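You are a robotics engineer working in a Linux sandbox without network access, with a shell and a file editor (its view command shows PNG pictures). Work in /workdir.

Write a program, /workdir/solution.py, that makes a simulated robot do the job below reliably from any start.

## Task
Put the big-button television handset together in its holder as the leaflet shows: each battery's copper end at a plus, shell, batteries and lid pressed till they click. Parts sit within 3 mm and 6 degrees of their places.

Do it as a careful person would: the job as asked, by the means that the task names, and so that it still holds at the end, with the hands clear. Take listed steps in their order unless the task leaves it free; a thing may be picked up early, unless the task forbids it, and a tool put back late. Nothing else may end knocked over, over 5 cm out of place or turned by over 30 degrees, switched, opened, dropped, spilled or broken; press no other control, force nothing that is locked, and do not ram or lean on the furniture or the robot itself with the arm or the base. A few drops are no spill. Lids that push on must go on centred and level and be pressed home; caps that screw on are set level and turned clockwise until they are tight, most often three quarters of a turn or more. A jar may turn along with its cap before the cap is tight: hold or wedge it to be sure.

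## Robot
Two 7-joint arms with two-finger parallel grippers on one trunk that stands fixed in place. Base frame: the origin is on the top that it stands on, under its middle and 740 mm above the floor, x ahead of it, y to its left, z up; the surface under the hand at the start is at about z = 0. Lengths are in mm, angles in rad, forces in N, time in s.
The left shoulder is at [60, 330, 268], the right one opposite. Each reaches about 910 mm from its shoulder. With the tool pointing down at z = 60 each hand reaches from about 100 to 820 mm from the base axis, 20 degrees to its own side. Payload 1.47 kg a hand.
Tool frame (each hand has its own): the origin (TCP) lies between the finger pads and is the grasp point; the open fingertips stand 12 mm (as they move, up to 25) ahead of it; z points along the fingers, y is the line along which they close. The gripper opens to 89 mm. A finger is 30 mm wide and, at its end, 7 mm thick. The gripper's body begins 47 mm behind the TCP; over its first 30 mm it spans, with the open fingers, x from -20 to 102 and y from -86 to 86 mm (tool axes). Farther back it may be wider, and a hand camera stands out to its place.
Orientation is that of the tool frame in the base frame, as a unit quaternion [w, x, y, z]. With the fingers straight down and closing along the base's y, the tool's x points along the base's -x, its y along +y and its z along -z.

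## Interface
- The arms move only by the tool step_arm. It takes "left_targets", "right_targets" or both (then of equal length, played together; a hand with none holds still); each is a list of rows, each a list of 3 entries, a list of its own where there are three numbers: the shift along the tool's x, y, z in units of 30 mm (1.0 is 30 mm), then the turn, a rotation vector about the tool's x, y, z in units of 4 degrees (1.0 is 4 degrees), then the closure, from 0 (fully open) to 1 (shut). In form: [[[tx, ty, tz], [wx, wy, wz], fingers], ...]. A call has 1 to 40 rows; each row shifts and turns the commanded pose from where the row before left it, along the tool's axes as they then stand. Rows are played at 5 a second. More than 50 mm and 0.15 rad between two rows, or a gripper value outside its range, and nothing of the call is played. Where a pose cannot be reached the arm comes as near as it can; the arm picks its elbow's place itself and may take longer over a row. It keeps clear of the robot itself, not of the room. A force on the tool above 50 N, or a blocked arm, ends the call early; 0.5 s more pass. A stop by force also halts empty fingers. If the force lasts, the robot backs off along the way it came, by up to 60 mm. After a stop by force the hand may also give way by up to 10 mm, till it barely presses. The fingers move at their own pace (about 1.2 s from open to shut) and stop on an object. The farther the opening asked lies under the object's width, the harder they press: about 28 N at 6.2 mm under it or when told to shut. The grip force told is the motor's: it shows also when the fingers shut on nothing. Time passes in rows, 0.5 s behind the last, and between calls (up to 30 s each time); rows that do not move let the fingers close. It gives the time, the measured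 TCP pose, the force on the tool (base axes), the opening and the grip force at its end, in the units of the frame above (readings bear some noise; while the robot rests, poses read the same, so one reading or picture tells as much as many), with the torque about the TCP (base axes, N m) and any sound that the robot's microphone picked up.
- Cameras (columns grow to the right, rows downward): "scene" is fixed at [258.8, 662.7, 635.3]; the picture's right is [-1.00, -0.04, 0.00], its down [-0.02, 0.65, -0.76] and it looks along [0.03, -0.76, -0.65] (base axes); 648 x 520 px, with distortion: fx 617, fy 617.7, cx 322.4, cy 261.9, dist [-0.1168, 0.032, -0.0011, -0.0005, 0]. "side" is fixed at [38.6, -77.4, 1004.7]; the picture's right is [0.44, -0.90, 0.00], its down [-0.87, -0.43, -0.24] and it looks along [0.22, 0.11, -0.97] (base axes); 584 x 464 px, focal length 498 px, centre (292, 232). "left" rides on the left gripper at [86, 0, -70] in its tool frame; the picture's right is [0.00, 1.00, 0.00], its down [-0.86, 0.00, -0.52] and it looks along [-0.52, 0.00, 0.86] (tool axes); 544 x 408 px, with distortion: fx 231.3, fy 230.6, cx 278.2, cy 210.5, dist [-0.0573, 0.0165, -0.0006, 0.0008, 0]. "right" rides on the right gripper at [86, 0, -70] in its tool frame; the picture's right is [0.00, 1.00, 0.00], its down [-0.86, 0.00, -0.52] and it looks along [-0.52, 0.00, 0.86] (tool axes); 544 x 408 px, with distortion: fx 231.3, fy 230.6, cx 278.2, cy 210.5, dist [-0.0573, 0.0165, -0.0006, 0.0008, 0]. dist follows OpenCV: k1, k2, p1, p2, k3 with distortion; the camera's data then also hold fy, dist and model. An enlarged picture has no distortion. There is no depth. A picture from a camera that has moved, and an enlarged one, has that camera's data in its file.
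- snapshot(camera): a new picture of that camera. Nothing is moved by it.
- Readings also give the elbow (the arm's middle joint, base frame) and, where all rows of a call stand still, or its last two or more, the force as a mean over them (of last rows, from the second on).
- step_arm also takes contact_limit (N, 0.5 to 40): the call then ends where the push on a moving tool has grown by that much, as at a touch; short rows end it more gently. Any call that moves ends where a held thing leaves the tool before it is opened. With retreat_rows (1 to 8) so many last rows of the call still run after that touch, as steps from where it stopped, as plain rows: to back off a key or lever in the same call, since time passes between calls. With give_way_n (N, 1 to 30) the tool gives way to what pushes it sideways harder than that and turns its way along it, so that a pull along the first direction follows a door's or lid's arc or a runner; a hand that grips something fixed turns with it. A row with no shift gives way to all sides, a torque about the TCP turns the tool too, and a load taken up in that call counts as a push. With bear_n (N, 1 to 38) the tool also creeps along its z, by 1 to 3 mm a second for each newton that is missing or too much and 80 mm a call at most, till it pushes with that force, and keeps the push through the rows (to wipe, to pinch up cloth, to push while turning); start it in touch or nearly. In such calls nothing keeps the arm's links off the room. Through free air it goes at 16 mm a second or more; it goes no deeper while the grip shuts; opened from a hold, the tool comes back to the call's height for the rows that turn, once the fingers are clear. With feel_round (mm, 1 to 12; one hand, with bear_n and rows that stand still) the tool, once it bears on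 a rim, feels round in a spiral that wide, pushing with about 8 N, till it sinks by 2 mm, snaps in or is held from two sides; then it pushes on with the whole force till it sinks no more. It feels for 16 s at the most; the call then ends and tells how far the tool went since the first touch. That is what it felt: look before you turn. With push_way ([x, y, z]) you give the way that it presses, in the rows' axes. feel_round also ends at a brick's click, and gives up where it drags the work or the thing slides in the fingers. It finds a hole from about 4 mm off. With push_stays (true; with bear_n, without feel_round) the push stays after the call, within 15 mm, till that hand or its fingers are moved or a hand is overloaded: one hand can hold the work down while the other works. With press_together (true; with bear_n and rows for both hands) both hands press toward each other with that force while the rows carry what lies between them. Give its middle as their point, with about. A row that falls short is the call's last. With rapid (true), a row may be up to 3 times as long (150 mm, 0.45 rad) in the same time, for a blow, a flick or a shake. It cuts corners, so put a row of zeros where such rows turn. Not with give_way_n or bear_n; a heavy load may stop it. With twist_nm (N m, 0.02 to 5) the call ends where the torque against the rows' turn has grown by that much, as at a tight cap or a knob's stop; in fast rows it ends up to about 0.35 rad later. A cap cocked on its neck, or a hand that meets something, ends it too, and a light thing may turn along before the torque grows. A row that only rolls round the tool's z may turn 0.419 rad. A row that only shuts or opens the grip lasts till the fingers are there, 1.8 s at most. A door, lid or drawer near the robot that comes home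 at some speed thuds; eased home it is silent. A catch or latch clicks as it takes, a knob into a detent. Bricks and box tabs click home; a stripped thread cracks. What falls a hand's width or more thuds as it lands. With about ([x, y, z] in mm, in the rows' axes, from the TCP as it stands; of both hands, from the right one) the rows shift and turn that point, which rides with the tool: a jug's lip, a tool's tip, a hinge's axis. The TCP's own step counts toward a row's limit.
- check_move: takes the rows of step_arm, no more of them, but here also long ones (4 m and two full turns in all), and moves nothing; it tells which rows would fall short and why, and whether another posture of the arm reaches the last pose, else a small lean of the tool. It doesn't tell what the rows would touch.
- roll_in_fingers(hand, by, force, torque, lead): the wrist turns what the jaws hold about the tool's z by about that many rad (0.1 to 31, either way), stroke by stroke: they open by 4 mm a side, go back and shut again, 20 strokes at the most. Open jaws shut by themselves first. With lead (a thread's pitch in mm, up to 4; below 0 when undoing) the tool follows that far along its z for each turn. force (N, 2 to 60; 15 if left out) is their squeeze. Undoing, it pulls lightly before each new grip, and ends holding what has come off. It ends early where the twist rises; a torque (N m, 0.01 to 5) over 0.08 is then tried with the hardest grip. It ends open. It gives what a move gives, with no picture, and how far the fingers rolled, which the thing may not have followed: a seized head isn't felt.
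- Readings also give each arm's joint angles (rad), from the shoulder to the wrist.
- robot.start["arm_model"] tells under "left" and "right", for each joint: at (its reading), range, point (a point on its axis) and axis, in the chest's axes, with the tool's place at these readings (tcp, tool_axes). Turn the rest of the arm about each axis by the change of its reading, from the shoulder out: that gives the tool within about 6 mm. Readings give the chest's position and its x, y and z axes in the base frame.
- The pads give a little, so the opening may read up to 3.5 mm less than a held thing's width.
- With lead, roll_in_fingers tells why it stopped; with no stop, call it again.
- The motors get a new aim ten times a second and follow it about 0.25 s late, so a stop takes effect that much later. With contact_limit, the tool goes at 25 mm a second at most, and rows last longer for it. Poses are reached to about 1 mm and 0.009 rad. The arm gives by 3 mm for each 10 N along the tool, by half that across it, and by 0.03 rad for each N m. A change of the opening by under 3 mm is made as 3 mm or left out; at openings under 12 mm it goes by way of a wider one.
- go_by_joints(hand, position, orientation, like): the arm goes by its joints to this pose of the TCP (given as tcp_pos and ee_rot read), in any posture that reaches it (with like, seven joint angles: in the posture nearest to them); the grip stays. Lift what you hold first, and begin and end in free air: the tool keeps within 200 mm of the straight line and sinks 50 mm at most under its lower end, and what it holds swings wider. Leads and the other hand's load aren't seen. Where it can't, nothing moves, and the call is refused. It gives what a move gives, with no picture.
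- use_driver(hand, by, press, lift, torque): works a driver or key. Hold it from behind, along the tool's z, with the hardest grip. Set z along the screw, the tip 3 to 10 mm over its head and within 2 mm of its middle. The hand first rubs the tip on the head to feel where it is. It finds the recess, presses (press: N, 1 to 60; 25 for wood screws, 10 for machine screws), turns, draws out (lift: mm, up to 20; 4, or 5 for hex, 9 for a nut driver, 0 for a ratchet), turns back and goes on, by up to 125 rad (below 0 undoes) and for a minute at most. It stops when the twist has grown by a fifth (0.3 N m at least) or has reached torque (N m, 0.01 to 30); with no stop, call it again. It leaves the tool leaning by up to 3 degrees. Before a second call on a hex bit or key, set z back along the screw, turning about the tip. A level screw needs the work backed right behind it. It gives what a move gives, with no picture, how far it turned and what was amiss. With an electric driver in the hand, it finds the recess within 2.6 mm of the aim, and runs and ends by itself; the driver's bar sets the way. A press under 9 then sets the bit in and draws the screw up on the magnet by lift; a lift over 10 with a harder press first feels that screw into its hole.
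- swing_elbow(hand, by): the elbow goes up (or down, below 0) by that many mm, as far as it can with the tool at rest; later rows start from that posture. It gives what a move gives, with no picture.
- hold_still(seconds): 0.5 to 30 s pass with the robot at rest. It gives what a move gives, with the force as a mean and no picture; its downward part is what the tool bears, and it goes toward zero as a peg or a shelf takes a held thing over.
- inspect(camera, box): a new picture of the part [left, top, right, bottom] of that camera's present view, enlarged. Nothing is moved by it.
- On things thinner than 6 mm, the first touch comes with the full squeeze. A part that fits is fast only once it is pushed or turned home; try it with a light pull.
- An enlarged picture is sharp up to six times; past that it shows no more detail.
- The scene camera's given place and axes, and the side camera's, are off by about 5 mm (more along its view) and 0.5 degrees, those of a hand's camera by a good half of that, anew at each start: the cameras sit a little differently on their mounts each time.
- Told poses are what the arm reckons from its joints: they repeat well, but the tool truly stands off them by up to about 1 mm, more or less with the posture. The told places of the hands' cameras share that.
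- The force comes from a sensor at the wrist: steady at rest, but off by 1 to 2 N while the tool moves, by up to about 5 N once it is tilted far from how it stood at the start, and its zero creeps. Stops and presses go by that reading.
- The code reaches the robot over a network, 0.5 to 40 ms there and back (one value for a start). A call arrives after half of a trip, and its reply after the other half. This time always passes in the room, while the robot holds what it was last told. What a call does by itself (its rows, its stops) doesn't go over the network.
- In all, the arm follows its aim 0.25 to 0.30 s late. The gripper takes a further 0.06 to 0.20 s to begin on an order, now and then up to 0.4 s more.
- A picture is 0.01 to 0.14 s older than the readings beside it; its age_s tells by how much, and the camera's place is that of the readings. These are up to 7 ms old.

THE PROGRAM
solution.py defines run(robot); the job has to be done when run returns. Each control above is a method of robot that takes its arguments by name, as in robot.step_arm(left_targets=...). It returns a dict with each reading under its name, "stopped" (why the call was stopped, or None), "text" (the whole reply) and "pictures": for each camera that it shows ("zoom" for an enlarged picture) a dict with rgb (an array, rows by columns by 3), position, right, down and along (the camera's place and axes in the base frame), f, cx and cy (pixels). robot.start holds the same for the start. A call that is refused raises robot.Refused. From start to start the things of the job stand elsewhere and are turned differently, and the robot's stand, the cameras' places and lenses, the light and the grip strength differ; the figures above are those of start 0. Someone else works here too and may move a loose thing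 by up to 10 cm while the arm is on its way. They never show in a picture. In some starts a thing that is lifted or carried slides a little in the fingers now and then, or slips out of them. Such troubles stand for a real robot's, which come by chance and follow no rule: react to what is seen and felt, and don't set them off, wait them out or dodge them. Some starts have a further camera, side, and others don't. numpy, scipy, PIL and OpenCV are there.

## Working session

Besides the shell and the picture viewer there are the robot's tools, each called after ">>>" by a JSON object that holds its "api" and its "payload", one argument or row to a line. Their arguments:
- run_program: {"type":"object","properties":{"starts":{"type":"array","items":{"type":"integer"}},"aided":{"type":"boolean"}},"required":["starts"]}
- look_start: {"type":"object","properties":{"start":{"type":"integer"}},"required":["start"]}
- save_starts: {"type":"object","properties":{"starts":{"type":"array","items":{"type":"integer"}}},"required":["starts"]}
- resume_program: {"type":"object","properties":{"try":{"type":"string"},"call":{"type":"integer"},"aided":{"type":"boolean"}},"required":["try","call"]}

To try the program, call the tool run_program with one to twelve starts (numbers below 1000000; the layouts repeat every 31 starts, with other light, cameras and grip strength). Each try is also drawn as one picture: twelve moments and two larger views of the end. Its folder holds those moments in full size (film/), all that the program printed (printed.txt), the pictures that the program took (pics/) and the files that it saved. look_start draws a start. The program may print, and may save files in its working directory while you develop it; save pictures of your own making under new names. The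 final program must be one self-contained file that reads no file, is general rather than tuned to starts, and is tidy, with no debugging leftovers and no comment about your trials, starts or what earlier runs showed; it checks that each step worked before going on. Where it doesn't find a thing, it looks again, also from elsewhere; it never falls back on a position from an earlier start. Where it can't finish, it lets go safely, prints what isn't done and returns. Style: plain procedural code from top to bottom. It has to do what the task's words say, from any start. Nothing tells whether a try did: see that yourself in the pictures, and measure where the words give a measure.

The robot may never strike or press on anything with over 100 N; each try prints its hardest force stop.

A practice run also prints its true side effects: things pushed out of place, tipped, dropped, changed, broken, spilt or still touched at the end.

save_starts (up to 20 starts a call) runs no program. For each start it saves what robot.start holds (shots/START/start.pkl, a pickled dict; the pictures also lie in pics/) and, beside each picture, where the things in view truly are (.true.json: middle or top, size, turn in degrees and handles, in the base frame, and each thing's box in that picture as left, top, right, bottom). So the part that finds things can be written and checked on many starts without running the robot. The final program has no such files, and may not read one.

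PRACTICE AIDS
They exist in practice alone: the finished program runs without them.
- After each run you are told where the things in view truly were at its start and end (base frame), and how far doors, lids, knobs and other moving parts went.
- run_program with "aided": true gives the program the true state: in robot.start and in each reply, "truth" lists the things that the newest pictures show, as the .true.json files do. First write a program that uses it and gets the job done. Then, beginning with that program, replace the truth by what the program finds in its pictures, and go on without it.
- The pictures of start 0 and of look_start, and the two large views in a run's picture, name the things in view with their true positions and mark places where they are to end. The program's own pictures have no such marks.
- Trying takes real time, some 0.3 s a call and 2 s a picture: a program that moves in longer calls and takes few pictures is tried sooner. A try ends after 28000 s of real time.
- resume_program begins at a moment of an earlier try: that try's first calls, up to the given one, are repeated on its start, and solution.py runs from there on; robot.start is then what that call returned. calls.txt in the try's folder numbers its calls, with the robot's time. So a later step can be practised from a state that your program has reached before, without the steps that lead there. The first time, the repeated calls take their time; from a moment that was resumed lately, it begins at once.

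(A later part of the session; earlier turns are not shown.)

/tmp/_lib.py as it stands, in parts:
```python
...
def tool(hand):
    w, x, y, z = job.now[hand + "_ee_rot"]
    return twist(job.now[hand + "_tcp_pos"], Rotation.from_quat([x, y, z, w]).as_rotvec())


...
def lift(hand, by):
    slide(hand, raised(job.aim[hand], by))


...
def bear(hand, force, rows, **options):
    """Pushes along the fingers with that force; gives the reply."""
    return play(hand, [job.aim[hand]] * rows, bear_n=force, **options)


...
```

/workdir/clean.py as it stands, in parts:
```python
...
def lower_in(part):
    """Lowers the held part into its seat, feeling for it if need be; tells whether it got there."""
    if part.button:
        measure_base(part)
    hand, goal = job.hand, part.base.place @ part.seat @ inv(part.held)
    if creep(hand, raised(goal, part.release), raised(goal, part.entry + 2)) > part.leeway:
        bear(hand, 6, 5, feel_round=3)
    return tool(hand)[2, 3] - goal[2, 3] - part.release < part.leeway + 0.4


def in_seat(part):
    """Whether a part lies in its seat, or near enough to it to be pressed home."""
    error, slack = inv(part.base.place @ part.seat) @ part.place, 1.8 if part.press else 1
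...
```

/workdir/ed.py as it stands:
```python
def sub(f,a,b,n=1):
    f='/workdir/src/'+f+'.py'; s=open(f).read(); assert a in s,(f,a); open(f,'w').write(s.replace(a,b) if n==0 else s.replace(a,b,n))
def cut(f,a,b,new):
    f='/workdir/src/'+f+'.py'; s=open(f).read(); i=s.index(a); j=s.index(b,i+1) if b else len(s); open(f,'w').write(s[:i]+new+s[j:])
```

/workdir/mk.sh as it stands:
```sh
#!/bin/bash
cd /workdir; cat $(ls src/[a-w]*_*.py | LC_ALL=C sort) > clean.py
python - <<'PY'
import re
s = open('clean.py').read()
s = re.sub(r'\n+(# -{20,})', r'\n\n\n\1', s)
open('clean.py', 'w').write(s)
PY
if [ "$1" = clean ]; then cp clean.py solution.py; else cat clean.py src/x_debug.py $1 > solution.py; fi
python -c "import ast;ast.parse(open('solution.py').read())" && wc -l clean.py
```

View /workdir/runs/044_start105/film.png

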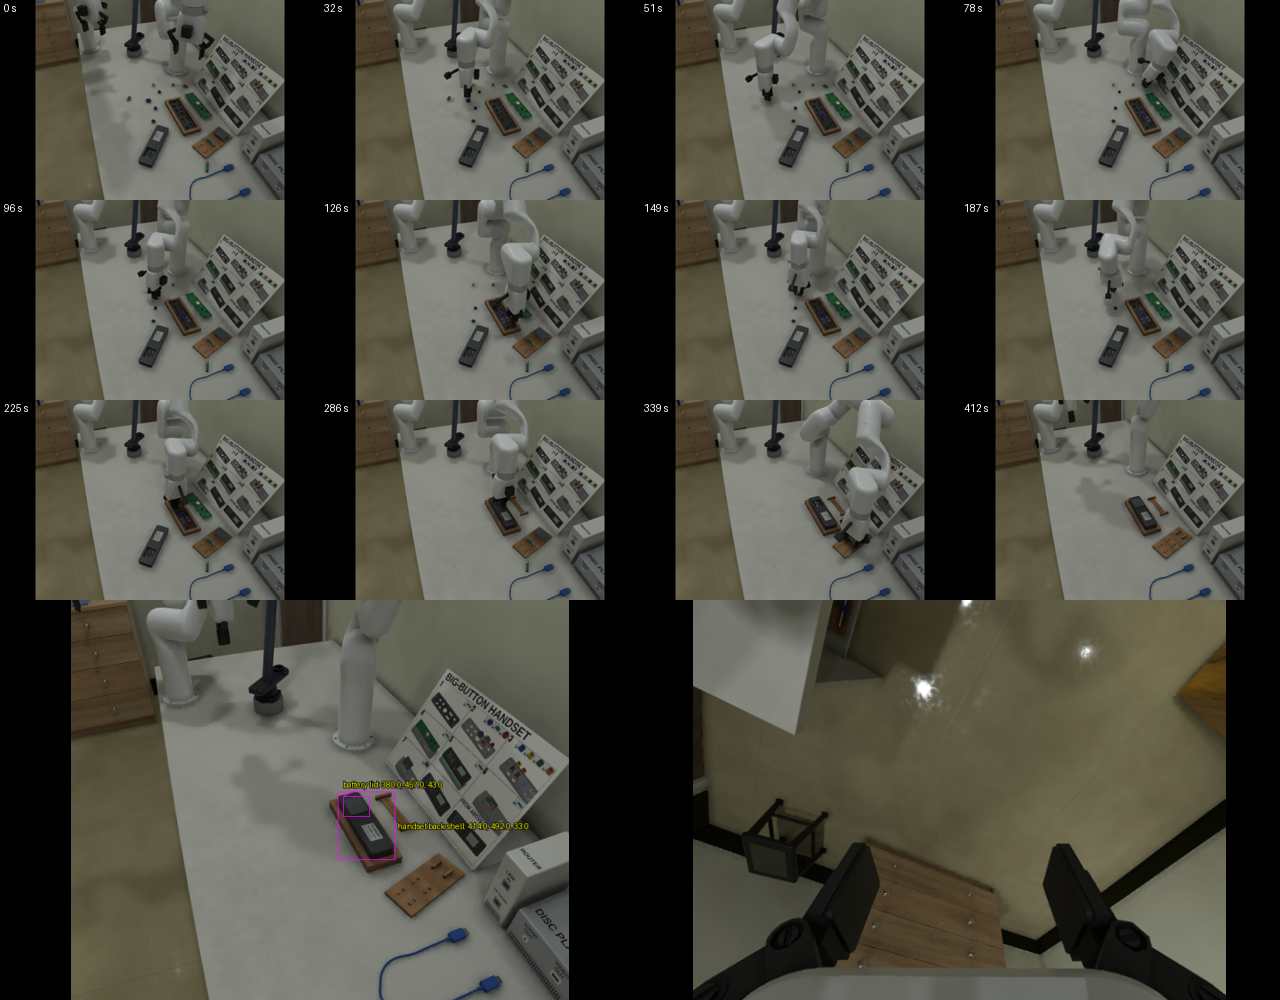

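```bash
cd /workdir; cat > solution.py <<'EOF'
def run(robot):
    s=robot.start
    print(s['time_s'], s['stopped'], s['left_tcp_pos'], s['left_force'], s['left_joint angles'], s['left_elbow'])
EOF
```

```text
(no output)
```

>>> {"api": "resume_program", "payload": {
  "try": "044_start105",
  "call": 180
}}

```text
start 105: the program ran to its end; ended at 225 s after 0 calls; force stops 0; side effects: rc blue is still touched; picture: runs/046_start105/film.png
truly, at the start (base frame, mm): round button middle [300.0, 325.0, 8.0], turned 81.0 degrees; rocker button middle [412.0, 204.0, 8.0], turned -167.0 degrees; rocker button middle [195.0, 433.0, 8.0], turned -100.0 degrees; big round button middle [384.0, 302.0, 8.0], turned 17.0 degrees; square button middle [211.0, 367.0, 8.0], turned -85.0 degrees; square button middle [501.0, 387.0, 8.0], turned -108.0 degrees; square button middle [258.0, 269.0, 8.0], turned -164.0 degrees; square button middle [420.0, 359.0, 8.0], turned 19.0 degrees; circuit board middle [315.0, 540.0, 17.0], turned 48.0 degrees; handset back shell middle [619.0, 450.0, 10.0], turned -177.0 degrees; copper-ended battery middle [624.0, 673.0, 5.0], turned -165.0 degrees; copper-ended battery middle [513.0, 657.0, 13.0], turned 63.0 degrees; battery lid middle [456.0, 687.0, 18.0], turned 63.0 degrees; handset front shell middle [414.0, 492.0, 24.0], turned 45.0 degrees; ribbed rest middle [315.0, 540.0, 6.0], turned 48.0 degrees; handset leaflet middle [210.0, 670.0, 133.0], turned 45.0 degrees
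truly, at the end (base frame, mm): round button middle [458.0, 550.0, 18.0], turned 137.0 degrees; rocker button middle [433.0, 528.0, 18.0], turned -135.0 degrees; rocker button middle [451.0, 511.0, 18.0], turned -135.0 degrees; big round button middle [416.0, 493.0, 18.0], turned 46.0 degrees; square button middle [384.0, 479.0, 18.0], turned -45.0 degrees; square button middle [401.0, 461.0, 18.0], turned -135.0 degrees; square button middle [364.0, 459.0, 18.0], turned -135.0 degrees; square button middle [382.0, 441.0, 19.0], turned 45.0 degrees; circuit board middle [315.0, 540.0, 17.0], turned 48.0 degrees; handset back shell middle [619.0, 450.0, 10.0], turned -177.0 degrees; copper-ended battery middle [624.0, 673.0, 5.0], turned -165.0 degrees; copper-ended battery middle [513.0, 657.0, 13.0], turned 63.0 degrees; battery lid middle [456.0, 687.0, 18.0], turned 63.0 degrees; handset front shell middle [414.0, 491.0, 23.0], turned 45.0 degrees; ribbed rest middle [315.0, 540.0, 6.0], turned 48.0 degrees; battery rest middle [500.0, 664.0, 9.0], turned 63.0 degrees
225.0 stopped in row 5 (left hand): it sank and bears again, or is held from two sides; the commanded pose is now the measured one [383.3, 441.4, 45.0] [0.2, 0.1, 0.5] [-0.688, -0.035, 0.363, 2.705, 0.009, 0.471, 0.461] [101.8, 339.9, 562.9]
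```

>>> {"api": "resume_program", "payload": {
  "try": "044_start105",
  "call": 299
}}

```text
start 105: the program ran to its end; ended at 405 s after 0 calls; force stops 1, the hardest at 50 N; side effects: none; picture: runs/047_start105/film.png
truly, at the start (base frame, mm): round button middle [300.0, 325.0, 8.0], turned 81.0 degrees; rocker button middle [412.0, 204.0, 8.0], turned -167.0 degrees; rocker button middle [195.0, 433.0, 8.0], turned -100.0 degrees; big round button middle [384.0, 302.0, 8.0], turned 17.0 degrees; square button middle [211.0, 367.0, 8.0], turned -85.0 degrees; square button middle [501.0, 387.0, 8.0], turned -108.0 degrees; square button middle [258.0, 269.0, 8.0], turned -164.0 degrees; square button middle [420.0, 359.0, 8.0], turned 19.0 degrees; circuit board middle [315.0, 540.0, 17.0], turned 48.0 degrees; handset back shell middle [619.0, 450.0, 10.0], turned -177.0 degrees; copper-ended battery middle [624.0, 673.0, 5.0], turned -165.0 degrees; copper-ended battery middle [513.0, 657.0, 13.0], turned 63.0 degrees; battery lid middle [456.0, 687.0, 18.0], turned 63.0 degrees; handset front shell middle [414.0, 492.0, 24.0], turned 45.0 degrees; ribbed rest middle [315.0, 540.0, 6.0], turned 48.0 degrees; handset leaflet middle [210.0, 670.0, 133.0], turned 45.0 degrees
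truly, at the end (base frame, mm): rocker button middle [434.0, 528.0, 19.0], turned -135.0 degrees; rocker button middle [451.0, 511.0, 19.0], turned -135.0 degrees; big round button middle [416.0, 493.0, 19.0], turned 46.0 degrees; square button middle [384.0, 479.0, 19.0], turned -45.0 degrees; square button middle [402.0, 461.0, 19.0], turned -135.0 degrees; square button middle [365.0, 459.0, 19.0], turned -135.0 degrees; square button middle [383.0, 442.0, 19.0], turned 45.0 degrees; circuit board middle [414.0, 491.0, 32.0], turned 45.0 degrees; handset back shell middle [414.0, 492.0, 33.0], turned 45.0 degrees; copper-ended battery middle [385.0, 452.0, 37.0], turned 45.0 degrees; copper-ended battery middle [375.0, 462.0, 37.0], turned -135.0 degrees; battery lid middle [380.0, 457.0, 43.0], turned 45.0 degrees; handset front shell middle [414.0, 492.0, 24.0], turned 45.0 degrees; ribbed rest middle [315.0, 540.0, 6.0], turned 48.0 degrees
405.4 None [329.7, 267.3, 300.0] [0.3, 0.3, -0.4] [0.061, -0.709, 0.12, 2.433, 0.08, 1.415, -0.012] [-91.1, 333.0, 524.0]
```

>>> {"api": "resume_program", "payload": {
  "try": "044_start105",
  "call": 259
}}

```text
start 105: the program ran to its end; ended at 323 s after 0 calls; force stops 1, the hardest at 50 N; side effects: none; picture: runs/048_start105/film.png
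truly, at the start (base frame, mm): round button middle [300.0, 325.0, 8.0], turned 81.0 degrees; rocker button middle [412.0, 204.0, 8.0], turned -167.0 degrees; rocker button middle [195.0, 433.0, 8.0], turned -100.0 degrees; big round button middle [384.0, 302.0, 8.0], turned 17.0 degrees; square button middle [211.0, 367.0, 8.0], turned -85.0 degrees; square button middle [501.0, 387.0, 8.0], turned -108.0 degrees; square button middle [258.0, 269.0, 8.0], turned -164.0 degrees; square button middle [420.0, 359.0, 8.0], turned 19.0 degrees; circuit board middle [315.0, 540.0, 17.0], turned 48.0 degrees; handset back shell middle [619.0, 450.0, 10.0], turned -177.0 degrees; copper-ended battery middle [624.0, 673.0, 5.0], turned -165.0 degrees; copper-ended battery middle [513.0, 657.0, 13.0], turned 63.0 degrees; battery lid middle [456.0, 687.0, 18.0], turned 63.0 degrees; handset front shell middle [414.0, 492.0, 24.0], turned 45.0 degrees; ribbed rest middle [315.0, 540.0, 6.0], turned 48.0 degrees; handset leaflet middle [210.0, 670.0, 133.0], turned 45.0 degrees
truly, at the end (base frame, mm): rocker button middle [434.0, 528.0, 19.0], turned -135.0 degrees; rocker button middle [452.0, 511.0, 19.0], turned -135.0 degrees; big round button middle [416.0, 493.0, 19.0], turned 46.0 degrees; square button middle [385.0, 479.0, 19.0], turned -45.0 degrees; square button middle [402.0, 461.0, 19.0], turned -135.0 degrees; square button middle [365.0, 459.0, 19.0], turned -135.0 degrees; square button middle [383.0, 442.0, 19.0], turned 45.0 degrees; circuit board middle [414.0, 491.0, 32.0], turned 45.0 degrees; handset back shell middle [414.0, 492.0, 33.0], turned 45.0 degrees; copper-ended battery middle [385.0, 452.0, 37.0], turned 45.0 degrees; copper-ended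 battery middle [513.0, 657.0, 13.0], turned 63.0 degrees; battery lid middle [456.0, 687.0, 18.0], turned 63.0 degrees; handset front shell middle [414.0, 492.0, 24.0], turned 45.0 degrees; ribbed rest middle [315.0, 540.0, 6.0], turned 48.0 degrees; battery rest middle [500.0, 664.0, 9.0], turned 63.0 degrees; handset leaflet middle [210.0, 670.0, 133.0], turned 45.0 degrees
322.6 None [384.6, 451.2, 91.8] [0.1, 0.1, -0.2] [-0.534, -0.171, 0.182, 2.665, 0.054, 0.646, -2.756] [65.9, 322.0, 566.0]
```

>>> {"api": "resume_program", "payload": {
  "try": "044_start105",
  "call": 225
}}

```text
start 105: the program ran to its end; ended at 270 s after 0 calls; force stops 1, the hardest at 50 N; side effects: rc back is still touched; picture: runs/049_start105/film.png
truly, at the start (base frame, mm): round button middle [300.0, 325.0, 8.0], turned 81.0 degrees; rocker button middle [412.0, 204.0, 8.0], turned -167.0 degrees; rocker button middle [195.0, 433.0, 8.0], turned -100.0 degrees; big round button middle [384.0, 302.0, 8.0], turned 17.0 degrees; square button middle [211.0, 367.0, 8.0], turned -85.0 degrees; square button middle [501.0, 387.0, 8.0], turned -108.0 degrees; square button middle [258.0, 269.0, 8.0], turned -164.0 degrees; square button middle [420.0, 359.0, 8.0], turned 19.0 degrees; circuit board middle [315.0, 540.0, 17.0], turned 48.0 degrees; handset back shell middle [619.0, 450.0, 10.0], turned -177.0 degrees; copper-ended battery middle [624.0, 673.0, 5.0], turned -165.0 degrees; copper-ended battery middle [513.0, 657.0, 13.0], turned 63.0 degrees; battery lid middle [456.0, 687.0, 18.0], turned 63.0 degrees; handset front shell middle [414.0, 492.0, 24.0], turned 45.0 degrees; ribbed rest middle [315.0, 540.0, 6.0], turned 48.0 degrees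; handset leaflet middle [210.0, 670.0, 133.0], turned 45.0 degrees
truly, at the end (base frame, mm): rocker button middle [433.0, 528.0, 19.0], turned -135.0 degrees; rocker button middle [451.0, 511.0, 19.0], turned -135.0 degrees; big round button middle [415.0, 493.0, 19.0], turned 46.0 degrees; square button middle [384.0, 479.0, 19.0], turned -45.0 degrees; square button middle [401.0, 461.0, 19.0], turned -135.0 degrees; square button middle [364.0, 459.0, 19.0], turned -135.0 degrees; square button middle [382.0, 441.0, 19.0], turned 45.0 degrees; circuit board middle [413.0, 491.0, 32.0], turned 45.0 degrees; handset back shell middle [414.0, 491.0, 34.0], turned 45.0 degrees; copper-ended battery middle [624.0, 673.0, 5.0], turned -165.0 degrees; copper-ended battery middle [513.0, 657.0, 13.0], turned 63.0 degrees; battery lid middle [456.0, 687.0, 18.0], turned 63.0 degrees; handset front shell middle [414.0, 491.0, 24.0], turned 45.0 degrees; ribbed rest middle [315.0, 540.0, 6.0], turned 48.0 degrees; battery rest middle [500.0, 664.0, 9.0], turned 63.0 degrees; handset leaflet middle [210.0, 670.0, 133.0], turned 45.0 degrees
270.0 stopped in row 10 (left hand): the force on the tool changed by as much as was asked; the commanded pose now lies on the row's line, as far along as the tool got [414.5, 491.7, 52.4] [0.2, -0.3, 0.8] [-0.616, 0.077, 0.185, 2.538, -0.031, 0.529, -2.759] [125.9, 365.0, 556.0]
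```

>>> {"api": "resume_program", "payload": {
  "try": "044_start105",
  "call": 207
}}

```text
start 105: the program ran to its end; ended at 245 s after 0 calls; force stops 1, the hardest at 50 N; side effects: rc board is still touched; picture: runs/050_start105/film.png
truly, at the start (base frame, mm): round button middle [300.0, 325.0, 8.0], turned 81.0 degrees; rocker button middle [412.0, 204.0, 8.0], turned -167.0 degrees; rocker button middle [195.0, 433.0, 8.0], turned -100.0 degrees; big round button middle [384.0, 302.0, 8.0], turned 17.0 degrees; square button middle [211.0, 367.0, 8.0], turned -85.0 degrees; square button middle [501.0, 387.0, 8.0], turned -108.0 degrees; square button middle [258.0, 269.0, 8.0], turned -164.0 degrees; square button middle [420.0, 359.0, 8.0], turned 19.0 degrees; circuit board middle [315.0, 540.0, 17.0], turned 48.0 degrees; handset back shell middle [619.0, 450.0, 10.0], turned -177.0 degrees; copper-ended battery middle [624.0, 673.0, 5.0], turned -165.0 degrees; copper-ended battery middle [513.0, 657.0, 13.0], turned 63.0 degrees; battery lid middle [456.0, 687.0, 18.0], turned 63.0 degrees; handset front shell middle [414.0, 492.0, 24.0], turned 45.0 degrees; ribbed rest middle [315.0, 540.0, 6.0], turned 48.0 degrees; handset leaflet middle [210.0, 670.0, 133.0], turned 45.0 degrees
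truly, at the end (base frame, mm): rocker button middle [433.0, 528.0, 19.0], turned -135.0 degrees; rocker button middle [451.0, 511.0, 19.0], turned -135.0 degrees; big round button middle [415.0, 493.0, 19.0], turned 46.0 degrees; square button middle [384.0, 479.0, 19.0], turned -45.0 degrees; square button middle [401.0, 461.0, 19.0], turned -135.0 degrees; square button middle [364.0, 459.0, 19.0], turned -135.0 degrees; square button middle [382.0, 441.0, 19.0], turned 45.0 degrees; circuit board middle [414.0, 491.0, 32.0], turned 45.0 degrees; handset back shell middle [619.0, 450.0, 10.0], turned -177.0 degrees; copper-ended battery middle [624.0, 673.0, 5.0], turned -165.0 degrees; copper-ended battery middle [513.0, 657.0, 13.0], turned 63.0 degrees; battery lid middle [456.0, 687.0, 18.0], turned 63.0 degrees; handset front shell middle [414.0, 491.0, 24.0], turned 45.0 degrees; ribbed rest middle [315.0, 540.0, 6.0], turned 48.0 degrees; battery rest middle [500.0, 664.0, 9.0], turned 63.0 degrees; handset leaflet middle [210.0, 670.0, 133.0], turned 45.0 degrees
245.2 None [412.9, 489.8, 55.2] [0.1, 0.1, 2.6] [-0.557, 0.061, 0.131, 2.546, -0.023, 0.536, -1.192] [122.9, 361.0, 557.0]
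```

>>> {"api": "resume_program", "payload": {
  "try": "044_start105",
  "call": 186
}}

```text
start 105: the program ran to its end; ended at 232 s after 0 calls; force stops 1, the hardest at 50 N; side effects: none; picture: runs/051_start105/film.png
truly, at the start (base frame, mm): round button middle [300.0, 325.0, 8.0], turned 81.0 degrees; rocker button middle [412.0, 204.0, 8.0], turned -167.0 degrees; rocker button middle [195.0, 433.0, 8.0], turned -100.0 degrees; big round button middle [384.0, 302.0, 8.0], turned 17.0 degrees; square button middle [211.0, 367.0, 8.0], turned -85.0 degrees; square button middle [501.0, 387.0, 8.0], turned -108.0 degrees; square button middle [258.0, 269.0, 8.0], turned -164.0 degrees; square button middle [420.0, 359.0, 8.0], turned 19.0 degrees; circuit board middle [315.0, 540.0, 17.0], turned 48.0 degrees; handset back shell middle [619.0, 450.0, 10.0], turned -177.0 degrees; copper-ended battery middle [624.0, 673.0, 5.0], turned -165.0 degrees; copper-ended battery middle [513.0, 657.0, 13.0], turned 63.0 degrees; battery lid middle [456.0, 687.0, 18.0], turned 63.0 degrees; handset front shell middle [414.0, 492.0, 24.0], turned 45.0 degrees; ribbed rest middle [315.0, 540.0, 6.0], turned 48.0 degrees; handset leaflet middle [210.0, 670.0, 133.0], turned 45.0 degrees
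truly, at the end (base frame, mm): round button middle [458.0, 550.0, 19.0], turned 137.0 degrees; rocker button middle [433.0, 528.0, 19.0], turned -135.0 degrees; rocker button middle [451.0, 510.0, 19.0], turned -135.0 degrees; big round button middle [415.0, 492.0, 19.0], turned 46.0 degrees; square button middle [384.0, 478.0, 19.0], turned -45.0 degrees; square button middle [401.0, 461.0, 19.0], turned -135.0 degrees; square button middle [364.0, 459.0, 19.0], turned -135.0 degrees; square button middle [382.0, 441.0, 19.0], turned 45.0 degrees; circuit board middle [315.0, 540.0, 17.0], turned 48.0 degrees; handset back shell middle [619.0, 450.0, 10.0], turned -177.0 degrees; copper-ended battery middle [624.0, 673.0, 5.0], turned -165.0 degrees; copper-ended battery middle [513.0, 657.0, 13.0], turned 63.0 degrees; battery lid middle [456.0, 687.0, 18.0], turned 63.0 degrees; handset front shell middle [413.0, 491.0, 24.0], turned 45.0 degrees; ribbed rest middle [315.0, 540.0, 6.0], turned 48.0 degrees; battery rest middle [500.0, 664.0, 9.0], turned 63.0 degrees
232.4 None [415.0, 490.6, 139.0] [0.3, 0.1, 0.0] [-0.56, -0.054, 0.25, 2.365, -0.271, 0.967, -0.925] [96.9, 338.0, 563.0]
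```

>>> {"api": "resume_program", "payload": {
  "try": "044_start105",
  "call": 181
}}

```text
start 105: the program ran to its end; ended at 227 s after 0 calls; force stops 0; side effects: rc front is still touched; picture: runs/052_start105/film.png
truly, at the start (base frame, mm): round button middle [300.0, 325.0, 8.0], turned 81.0 degrees; rocker button middle [412.0, 204.0, 8.0], turned -167.0 degrees; rocker button middle [195.0, 433.0, 8.0], turned -100.0 degrees; big round button middle [384.0, 302.0, 8.0], turned 17.0 degrees; square button middle [211.0, 367.0, 8.0], turned -85.0 degrees; square button middle [501.0, 387.0, 8.0], turned -108.0 degrees; square button middle [258.0, 269.0, 8.0], turned -164.0 degrees; square button middle [420.0, 359.0, 8.0], turned 19.0 degrees; circuit board middle [315.0, 540.0, 17.0], turned 48.0 degrees; handset back shell middle [619.0, 450.0, 10.0], turned -177.0 degrees; copper-ended battery middle [624.0, 673.0, 5.0], turned -165.0 degrees; copper-ended battery middle [513.0, 657.0, 13.0], turned 63.0 degrees; battery lid middle [456.0, 687.0, 18.0], turned 63.0 degrees; handset front shell middle [414.0, 492.0, 24.0], turned 45.0 degrees; ribbed rest middle [315.0, 540.0, 6.0], turned 48.0 degrees; handset leaflet middle [210.0, 670.0, 133.0], turned 45.0 degrees
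truly, at the end (base frame, mm): round button middle [458.0, 550.0, 19.0], turned 137.0 degrees; rocker button middle [433.0, 528.0, 19.0], turned -135.0 degrees; rocker button middle [451.0, 511.0, 19.0], turned -135.0 degrees; big round button middle [416.0, 493.0, 19.0], turned 46.0 degrees; square button middle [384.0, 479.0, 19.0], turned -45.0 degrees; square button middle [401.0, 461.0, 19.0], turned -135.0 degrees; square button middle [365.0, 459.0, 19.0], turned -135.0 degrees; square button middle [382.0, 441.0, 19.0], turned 45.0 degrees; circuit board middle [315.0, 540.0, 17.0], turned 48.0 degrees; handset back shell middle [619.0, 450.0, 10.0], turned -177.0 degrees; copper-ended battery middle [624.0, 673.0, 5.0], turned -165.0 degrees; copper-ended battery middle [513.0, 657.0, 13.0], turned 63.0 degrees; battery lid middle [456.0, 687.0, 18.0], turned 63.0 degrees; handset front shell middle [414.0, 491.0, 24.0], turned 45.0 degrees; ribbed rest middle [315.0, 540.0, 6.0], turned 48.0 degrees; battery rest middle [500.0, 664.0, 9.0], turned 63.0 degrees
226.5 None [383.1, 441.7, 44.8] [-0.7, 2.0, -0.3] [-0.688, -0.035, 0.363, 2.705, 0.007, 0.471, 0.464] [101.8, 339.9, 562.9]
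```

>>> {"api": "resume_program", "payload": {
  "try": "044_start105",
  "call": 182
}}

```text
start 105: the program ran to its end; ended at 227 s after 0 calls; force stops 1, the hardest at 50 N; side effects: rc front is still touched; picture: runs/053_start105/film.png
truly, at the start (base frame, mm): round button middle [300.0, 325.0, 8.0], turned 81.0 degrees; rocker button middle [412.0, 204.0, 8.0], turned -167.0 degrees; rocker button middle [195.0, 433.0, 8.0], turned -100.0 degrees; big round button middle [384.0, 302.0, 8.0], turned 17.0 degrees; square button middle [211.0, 367.0, 8.0], turned -85.0 degrees; square button middle [501.0, 387.0, 8.0], turned -108.0 degrees; square button middle [258.0, 269.0, 8.0], turned -164.0 degrees; square button middle [420.0, 359.0, 8.0], turned 19.0 degrees; circuit board middle [315.0, 540.0, 17.0], turned 48.0 degrees; handset back shell middle [619.0, 450.0, 10.0], turned -177.0 degrees; copper-ended battery middle [624.0, 673.0, 5.0], turned -165.0 degrees; copper-ended battery middle [513.0, 657.0, 13.0], turned 63.0 degrees; battery lid middle [456.0, 687.0, 18.0], turned 63.0 degrees; handset front shell middle [414.0, 492.0, 24.0], turned 45.0 degrees; ribbed rest middle [315.0, 540.0, 6.0], turned 48.0 degrees; handset leaflet middle [210.0, 670.0, 133.0], turned 45.0 degrees
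truly, at the end (base frame, mm): round button middle [458.0, 550.0, 19.0], turned 137.0 degrees; rocker button middle [433.0, 528.0, 19.0], turned -135.0 degrees; rocker button middle [451.0, 511.0, 19.0], turned -135.0 degrees; big round button middle [415.0, 492.0, 19.0], turned 46.0 degrees; square button middle [384.0, 478.0, 19.0], turned -45.0 degrees; square button middle [401.0, 461.0, 19.0], turned -135.0 degrees; square button middle [364.0, 459.0, 19.0], turned -135.0 degrees; square button middle [382.0, 441.0, 19.0], turned 45.0 degrees; circuit board middle [315.0, 540.0, 17.0], turned 48.0 degrees; handset back shell middle [619.0, 450.0, 10.0], turned -177.0 degrees; copper-ended battery middle [624.0, 673.0, 5.0], turned -165.0 degrees; copper-ended battery middle [513.0, 657.0, 13.0], turned 63.0 degrees; battery lid middle [456.0, 687.0, 18.0], turned 63.0 degrees; handset front shell middle [414.0, 491.0, 24.0], turned 45.0 degrees; ribbed rest middle [315.0, 540.0, 6.0], turned 48.0 degrees; battery rest middle [500.0, 664.0, 9.0], turned 63.0 degrees
227.4 stopped in row 2 (left hand): the force on the tool passed its limit at 50 N (the readings are from after the stop); the commanded pose is now the measured one [382.8, 441.6, 48.3] [0.1, -0.5, 2.3] [-0.686, -0.049, 0.361, 2.707, 0.023, 0.482, 0.45] [98.9, 338.0, 563.0]
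```

```bash
cd /workdir; python - <<'EOF'
from ed import *
sub('g_work','''        bear(hand, 6, 5, feel_round=3)
    return tool(hand)[2, 3] - goal[2, 3] - part.release < part.leeway + 0.4
''','''        bear(hand, 6, 5, feel_round=3)
    above = tool(hand)[2, 3] - goal[2, 3] - part.release
    if part.button and above < -1:
        lift(hand, -above)  # the fingers need to be over the shell's rim to open
    return above < part.leeway + 0.4
''')
EOF
grep -h "lower_in\|bear/lower" runs/04[0-5]*/log.txt | grep -c feel_round; grep -h feel_round runs/04[0-5]*/log.txt | cut -c1-200 | head -40
```

```text
53
[141 181s] step l bear/lower_in 5 (-31.86,11.64,45.10 y179.99 t-0.1,-0.1) F [-1.1 -0.5  0.6] o 7.6 J-0.3,0.2,0.9 {'bear_n': 6, 'feel_round': 3} stopped in row 5 (left hand): it sank and bears again, o
[169 213s] step l bear/lower_in 5 (-57.86,12.14,46.10 y-179.85 t-0.1,0.4) F [-0.1 -0.1  0.3] o 7.6 J-0.2,0.1,0.7 {'bear_n': 6, 'feel_round': 3} stopped in row 5 (left hand): it sank and bears again, o
[213 270s] step l bear/lower_in 5 (-3.56,-0.27,55.00 y90.67 t-0.7,-0.5) F [-2.5 -1.7  6.4] o 20.1 J0.4,0.1,0.3 {'bear_n': 6, 'feel_round': 3}  {'the left tool went since the first touch': [-0.6, 2.3, 
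[238 324s] step r bear/lower_in 5 (-1.96,-0.27,52.00 y0.39 t-0.1,-0.2) F [-3.3 -7.   9.9] o 56.1 J1.0,0.3,-0.1 {'bear_n': 6, 'feel_round': 3}  {'the right tool went since the first touch': [0.3, 0.7, 
[302 420s] step r bear/lower_in 5 (-48.56,-0.76,67.70 y0.63 t1.0,0.3) F [-0.1  1.   0.8] o 44.9 J1.0,0.4,-0.0 {'bear_n': 6, 'feel_round': 3} stopped in row 5 (right hand): it sank and bears again, or 
[164 204s] step l bear/lower_in 5 (-59.65,-12.70,48.01 y89.82 t-0.6,-0.6) F [0.8 0.8 5.2] o 7.8 J0.5,0.2,0.4 {'bear_n': 6, 'feel_round': 3}  {'the left tool went since the first touch': [-2.0, 1.1, 0.
[69 72s] step l bear/lower_in 5 (72.89,10.55,44.23 y179.76 t0.2,-0.0) F [-0.6  0.7  0.9] o 7.8 J1.1,0.3,-0.3 {'bear_n': 6, 'feel_round': 3} stopped in row 5 (left hand): it sank and bears again, or is
[84 93s] step l bear/lower_in 5 (38.89,12.80,45.73 y179.92 t0.1,-0.1) F [ 0.1 -0.4  1.1] o 7.8 J0.8,0.2,-0.0 {'bear_n': 6, 'feel_round': 3} stopped in row 5 (left hand): it sank and bears again, or is
[183 248s] step l bear/lower_in 5 (-29.61,12.49,45.43 y179.92 t-0.0,-0.2) F [-0.4  0.5  0.7] o 7.8 J0.7,0.1,-0.1 {'bear_n': 6, 'feel_round': 3} stopped in row 5 (left hand): it sank and bears again, o
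[316 432s] step l bear/lower_in 5 (-1.63,-1.44,55.23 y179.44 t-0.0,-0.2) F [ 0.7 -0.1  1.2] o 15.9 J0.3,0.1,0.4 {'bear_n': 6, 'feel_round': 3} stopped in row 5 (left hand): it sank and bears again, or
[336 460s] step l bear/lower_in 5 (1.57,-1.35,52.53 y179.27 t0.1,0.1) F [0.8 0.7 1.4] o 55.9 J0.4,0.1,0.4 {'bear_n': 6, 'feel_round': 3} stopped in row 5 (left hand): it sank and bears again, or is he
[58 71s] step l bear/lower_in 5 (40.17,10.46,44.38 y-179.87 t-0.2,-0.4) F [-0.5  0.5  0.9] o 7.5 J-0.1,0.2,-0.3 {'bear_n': 6, 'feel_round': 3} stopped in row 5 (left hand): it sank and bears again, or
[147 194s] step l bear/lower_in 5 (-28.72,-14.38,44.98 y-179.40 t-0.0,-0.3) F [-0.6 -0.1  1.1] o 7.5 J-0.2,0.0,-0.2 {'bear_n': 6, 'feel_round': 3} stopped in row 5 (left hand): it sank and bears again
[172 238s] step l bear/lower_in 5 (-59.39,12.80,44.08 y-179.76 t1.2,-0.6) F [1.2 0.1 0.8] o 7.5 J-0.3,-0.1,-0.1 {'bear_n': 6, 'feel_round': 3} stopped in row 5 (left hand): it sank and bears again, or
[186 257s] step l bear/lower_in 5 (-59.20,-13.01,44.98 y179.62 t-0.0,0.1) F [-0.2 -0.7  1. ] o 7.5 J-0.2,-0.0,-0.1 {'bear_n': 6, 'feel_round': 3} stopped in row 5 (left hand): it sank and bears again,
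[316 464s] step l bear/lower_in 5 (-49.93,-1.07,65.38 y90.39 t-0.5,-0.0) F [-0.5  0.9  1.5] o 54.9 J-0.2,-0.1,-0.2 {'bear_n': 6, 'feel_round': 3} stopped in row 5 (left hand): it sank and bears again,
[149 168s] step r bear/lower_in 5 (-28.66,-12.40,45.25 y0.33 t0.7,-0.2) F [0.6 0.8 0. ] o 7.5 J0.5,0.0,0.4 {'bear_n': 6, 'feel_round': 3} stopped in row 5 (right hand): it sank and bears again, or is 
[309 410s] step r bear/lower_in 5 (-47.76,1.40,66.85 y0.16 t0.1,-0.4) F [-0.3  0.9  0.5] o 44.8 J-0.4,0.0,1.3 {'bear_n': 6, 'feel_round': 3} stopped in row 5 (right hand): it sank and bears again, or 
[218 335s] step r bear/lower_in 5 (-57.92,-12.83,44.74 y-179.90 t0.1,0.1) F [0.2 0.1 0.6] o 7.6 J-0.1,0.3,0.1 {'bear_n': 6, 'feel_round': 3} stopped in row 5 (right hand): it sank and bears again, or 
[170 202s] step r bear/lower_in 5 (-57.98,-11.36,45.52 y-0.25 t-0.1,0.1) F [-0.3  0.   0.5] o 7.6 J0.5,0.1,0.2 {'bear_n': 6, 'feel_round': 3} stopped in row 5 (right hand): it sank and bears again, or
[244 298s] step l bear/lower_in 5 (0.34,-0.45,51.32 y179.75 t-0.6,0.0) F [ 0.1 -3.2  0.6] o 55.9 J0.9,0.5,0.1 {'bear_n': 6, 'feel_round': 3} stopped in row 5 (left hand): it sank and bears again, or i
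[341 461s] step r bear/lower_in 5 (-48.26,-0.48,66.92 y-0.25 t0.0,0.3) F [-0.5 -0.7 -0.2] o 44.8 J-0.7,0.0,1.4 {'bear_n': 6, 'feel_round': 3} stopped in row 5 (right hand): it sank and bears again, or
[113 145s] step r bear/lower_in 5 (41.50,13.71,44.63 y0.48 t1.1,-0.2) F [ 0.1 -0.4  1. ] o 7.6 J0.9,0.1,-0.3 {'bear_n': 6, 'feel_round': 3} stopped in row 5 (right hand): it sank and bears again, or i
[127 169s] step r bear/lower_in 5 (39.47,-11.90,45.13 y0.64 t-0.2,0.1) F [-0.1 -0.3  0.6] o 7.6 J0.9,0.1,-0.2 {'bear_n': 6, 'feel_round': 3} stopped in row 5 (right hand): it sank and bears again, or 
[141 187s] step r bear/lower_in 5 (1.34,0.60,45.63 y0.16 t-0.1,-0.1) F [-0.1 -0.7  0.8] o 11.6 J0.9,0.2,-0.1 {'bear_n': 6, 'feel_round': 3} stopped in row 5 (right hand): it sank and bears again, or i
[595 956s] step r bear/lower_in 5 (0.64,0.44,53.11 y-179.79 t0.2,0.0) F [-0.8  1.6  0.3] o 55.9 J0.9,0.1,-0.1 {'bear_n': 6, 'feel_round': 3} stopped in row 5 (right hand): it sank and bears again, or 
[659 1072s] step r bear/lower_in 5 (-47.56,-1.10,66.71 y0.86 t0.2,0.4) F [ 0.6 -0.7  5. ] o 44.8 J0.8,0.2,0.1 {'bear_n': 6, 'feel_round': 3}  {'the right tool went since the first touch': [-0.3, -1.7,
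[97 121s] step r bear/lower_in 5 (73.94,10.02,45.35 y-0.16 t0.8,0.8) F [0.1 0.6 0.4] o 7.8 J0.5,0.0,0.2 {'bear_n': 6, 'feel_round': 3} stopped in row 5 (right hand): it sank and bears again, or is hel
[359 767s] step r bear/lower_in 5 (42.80,-10.97,47.95 y90.63 t-0.2,0.9) F [0.6 1.6 1.3] o 13.7 J0.5,0.0,0.2 {'bear_n': 6, 'feel_round': 3} stopped in row 5 (right hand): it sank and bears again, or is
[393 811s] step r bear/lower_in 5 (2.17,0.40,44.85 y89.94 t-0.0,-0.1) F [0.1 0.2 0.9] o 11.5 J0.5,0.2,0.3 {'bear_n': 6, 'feel_round': 3} stopped in row 5 (right hand): it sank and bears again, or is h
[439 879s] step r bear/lower_in 5 (-27.37,12.81,47.25 y90.18 t-0.5,0.5) F [0.2 1.5 1.1] o 8.1 J0.4,0.2,0.4 {'bear_n': 6, 'feel_round': 3} stopped in row 5 (right hand): it sank and bears again, or is 
[517 1022s] step r bear/lower_in 5 (-29.89,-12.79,44.95 y0.01 t-0.1,0.1) F [0.  0.3 1.1] o 7.8 J1.0,0.2,-0.1 {'bear_n': 6, 'feel_round': 3} stopped in row 5 (right hand): it sank and bears again, or i
[658 1260s] step r bear/lower_in 5 (-58.39,-14.18,44.55 y0.33 t0.4,0.9) F [0.4 1.  1.1] o 7.8 J1.1,0.2,-0.2 {'bear_n': 6, 'feel_round': 3} stopped in row 5 (right hand): it sank and bears again, or is
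[833 1543s] step r bear/lower_in 5 (1.58,-1.60,52.75 y0.01 t0.2,0.2) F [3.8 1.1 5.9] o 55.9 J0.6,0.1,0.1 {'bear_n': 6, 'feel_round': 3}  {'the right tool went since the first touch': [-2.3, -1.8, 0.1]
[490 691s] step r bear/lower_in 5 (-0.42,-1.14,52.95 y0.15 t-0.2,0.1) F [ 1.4 -1.1  0.9] o 55.9 J0.9,0.1,-0.1 {'bear_n': 6, 'feel_round': 3} stopped in row 5 (right hand): it sank and bears again, or 
[294 438s] step l bear/lower_in 5 (73.08,12.03,45.49 y-179.29 t0.1,0.6) F [-0.9  0.3  1. ] o 7.5 J0.8,0.5,0.2 {'bear_n': 6, 'feel_round': 3} stopped in row 5 (left hand): it sank and bears again, or i
[390 580s] step l bear/lower_in 5 (-29.19,-12.48,44.89 y-179.77 t0.2,-0.3) F [-0.3  0.6  0.4] o 7.5 J0.8,0.2,0.1 {'bear_n': 6, 'feel_round': 3} stopped in row 5 (left hand): it sank and bears again, o
[435 660s] step l bear/lower_in 5 (-58.02,10.98,44.59 y-179.61 t1.1,-0.2) F [-0.7  0.   6.1] o 7.5 J0.7,0.2,0.1 {'bear_n': 6, 'feel_round': 3}  {'the left tool went since the first touch': [-0.6, 0.4,
[479 724s] step l bear/lower_in 5 (-55.39,-12.11,45.09 y-179.61 t-0.6,0.5) F [-0.2  0.6  2.2] o 7.5 J0.6,0.2,0.2 {'bear_n': 6, 'feel_round': 3} stopped in row 5 (left hand): it sank and bears again, o
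[377 692s] step l bear/lower_in 5 (74.06,8.74,44.56 y-179.61 t0.3,-0.8) F [-0.3  0.1  1.2] o 7.6 J0.3,0.3,0.6 {'bear_n': 6, 'feel_round': 3} stopped in row 5 (left hand): it sank and bears again, or i
```

```bash
cd /workdir; ./mk.sh
```

```text
1307 clean.py
```

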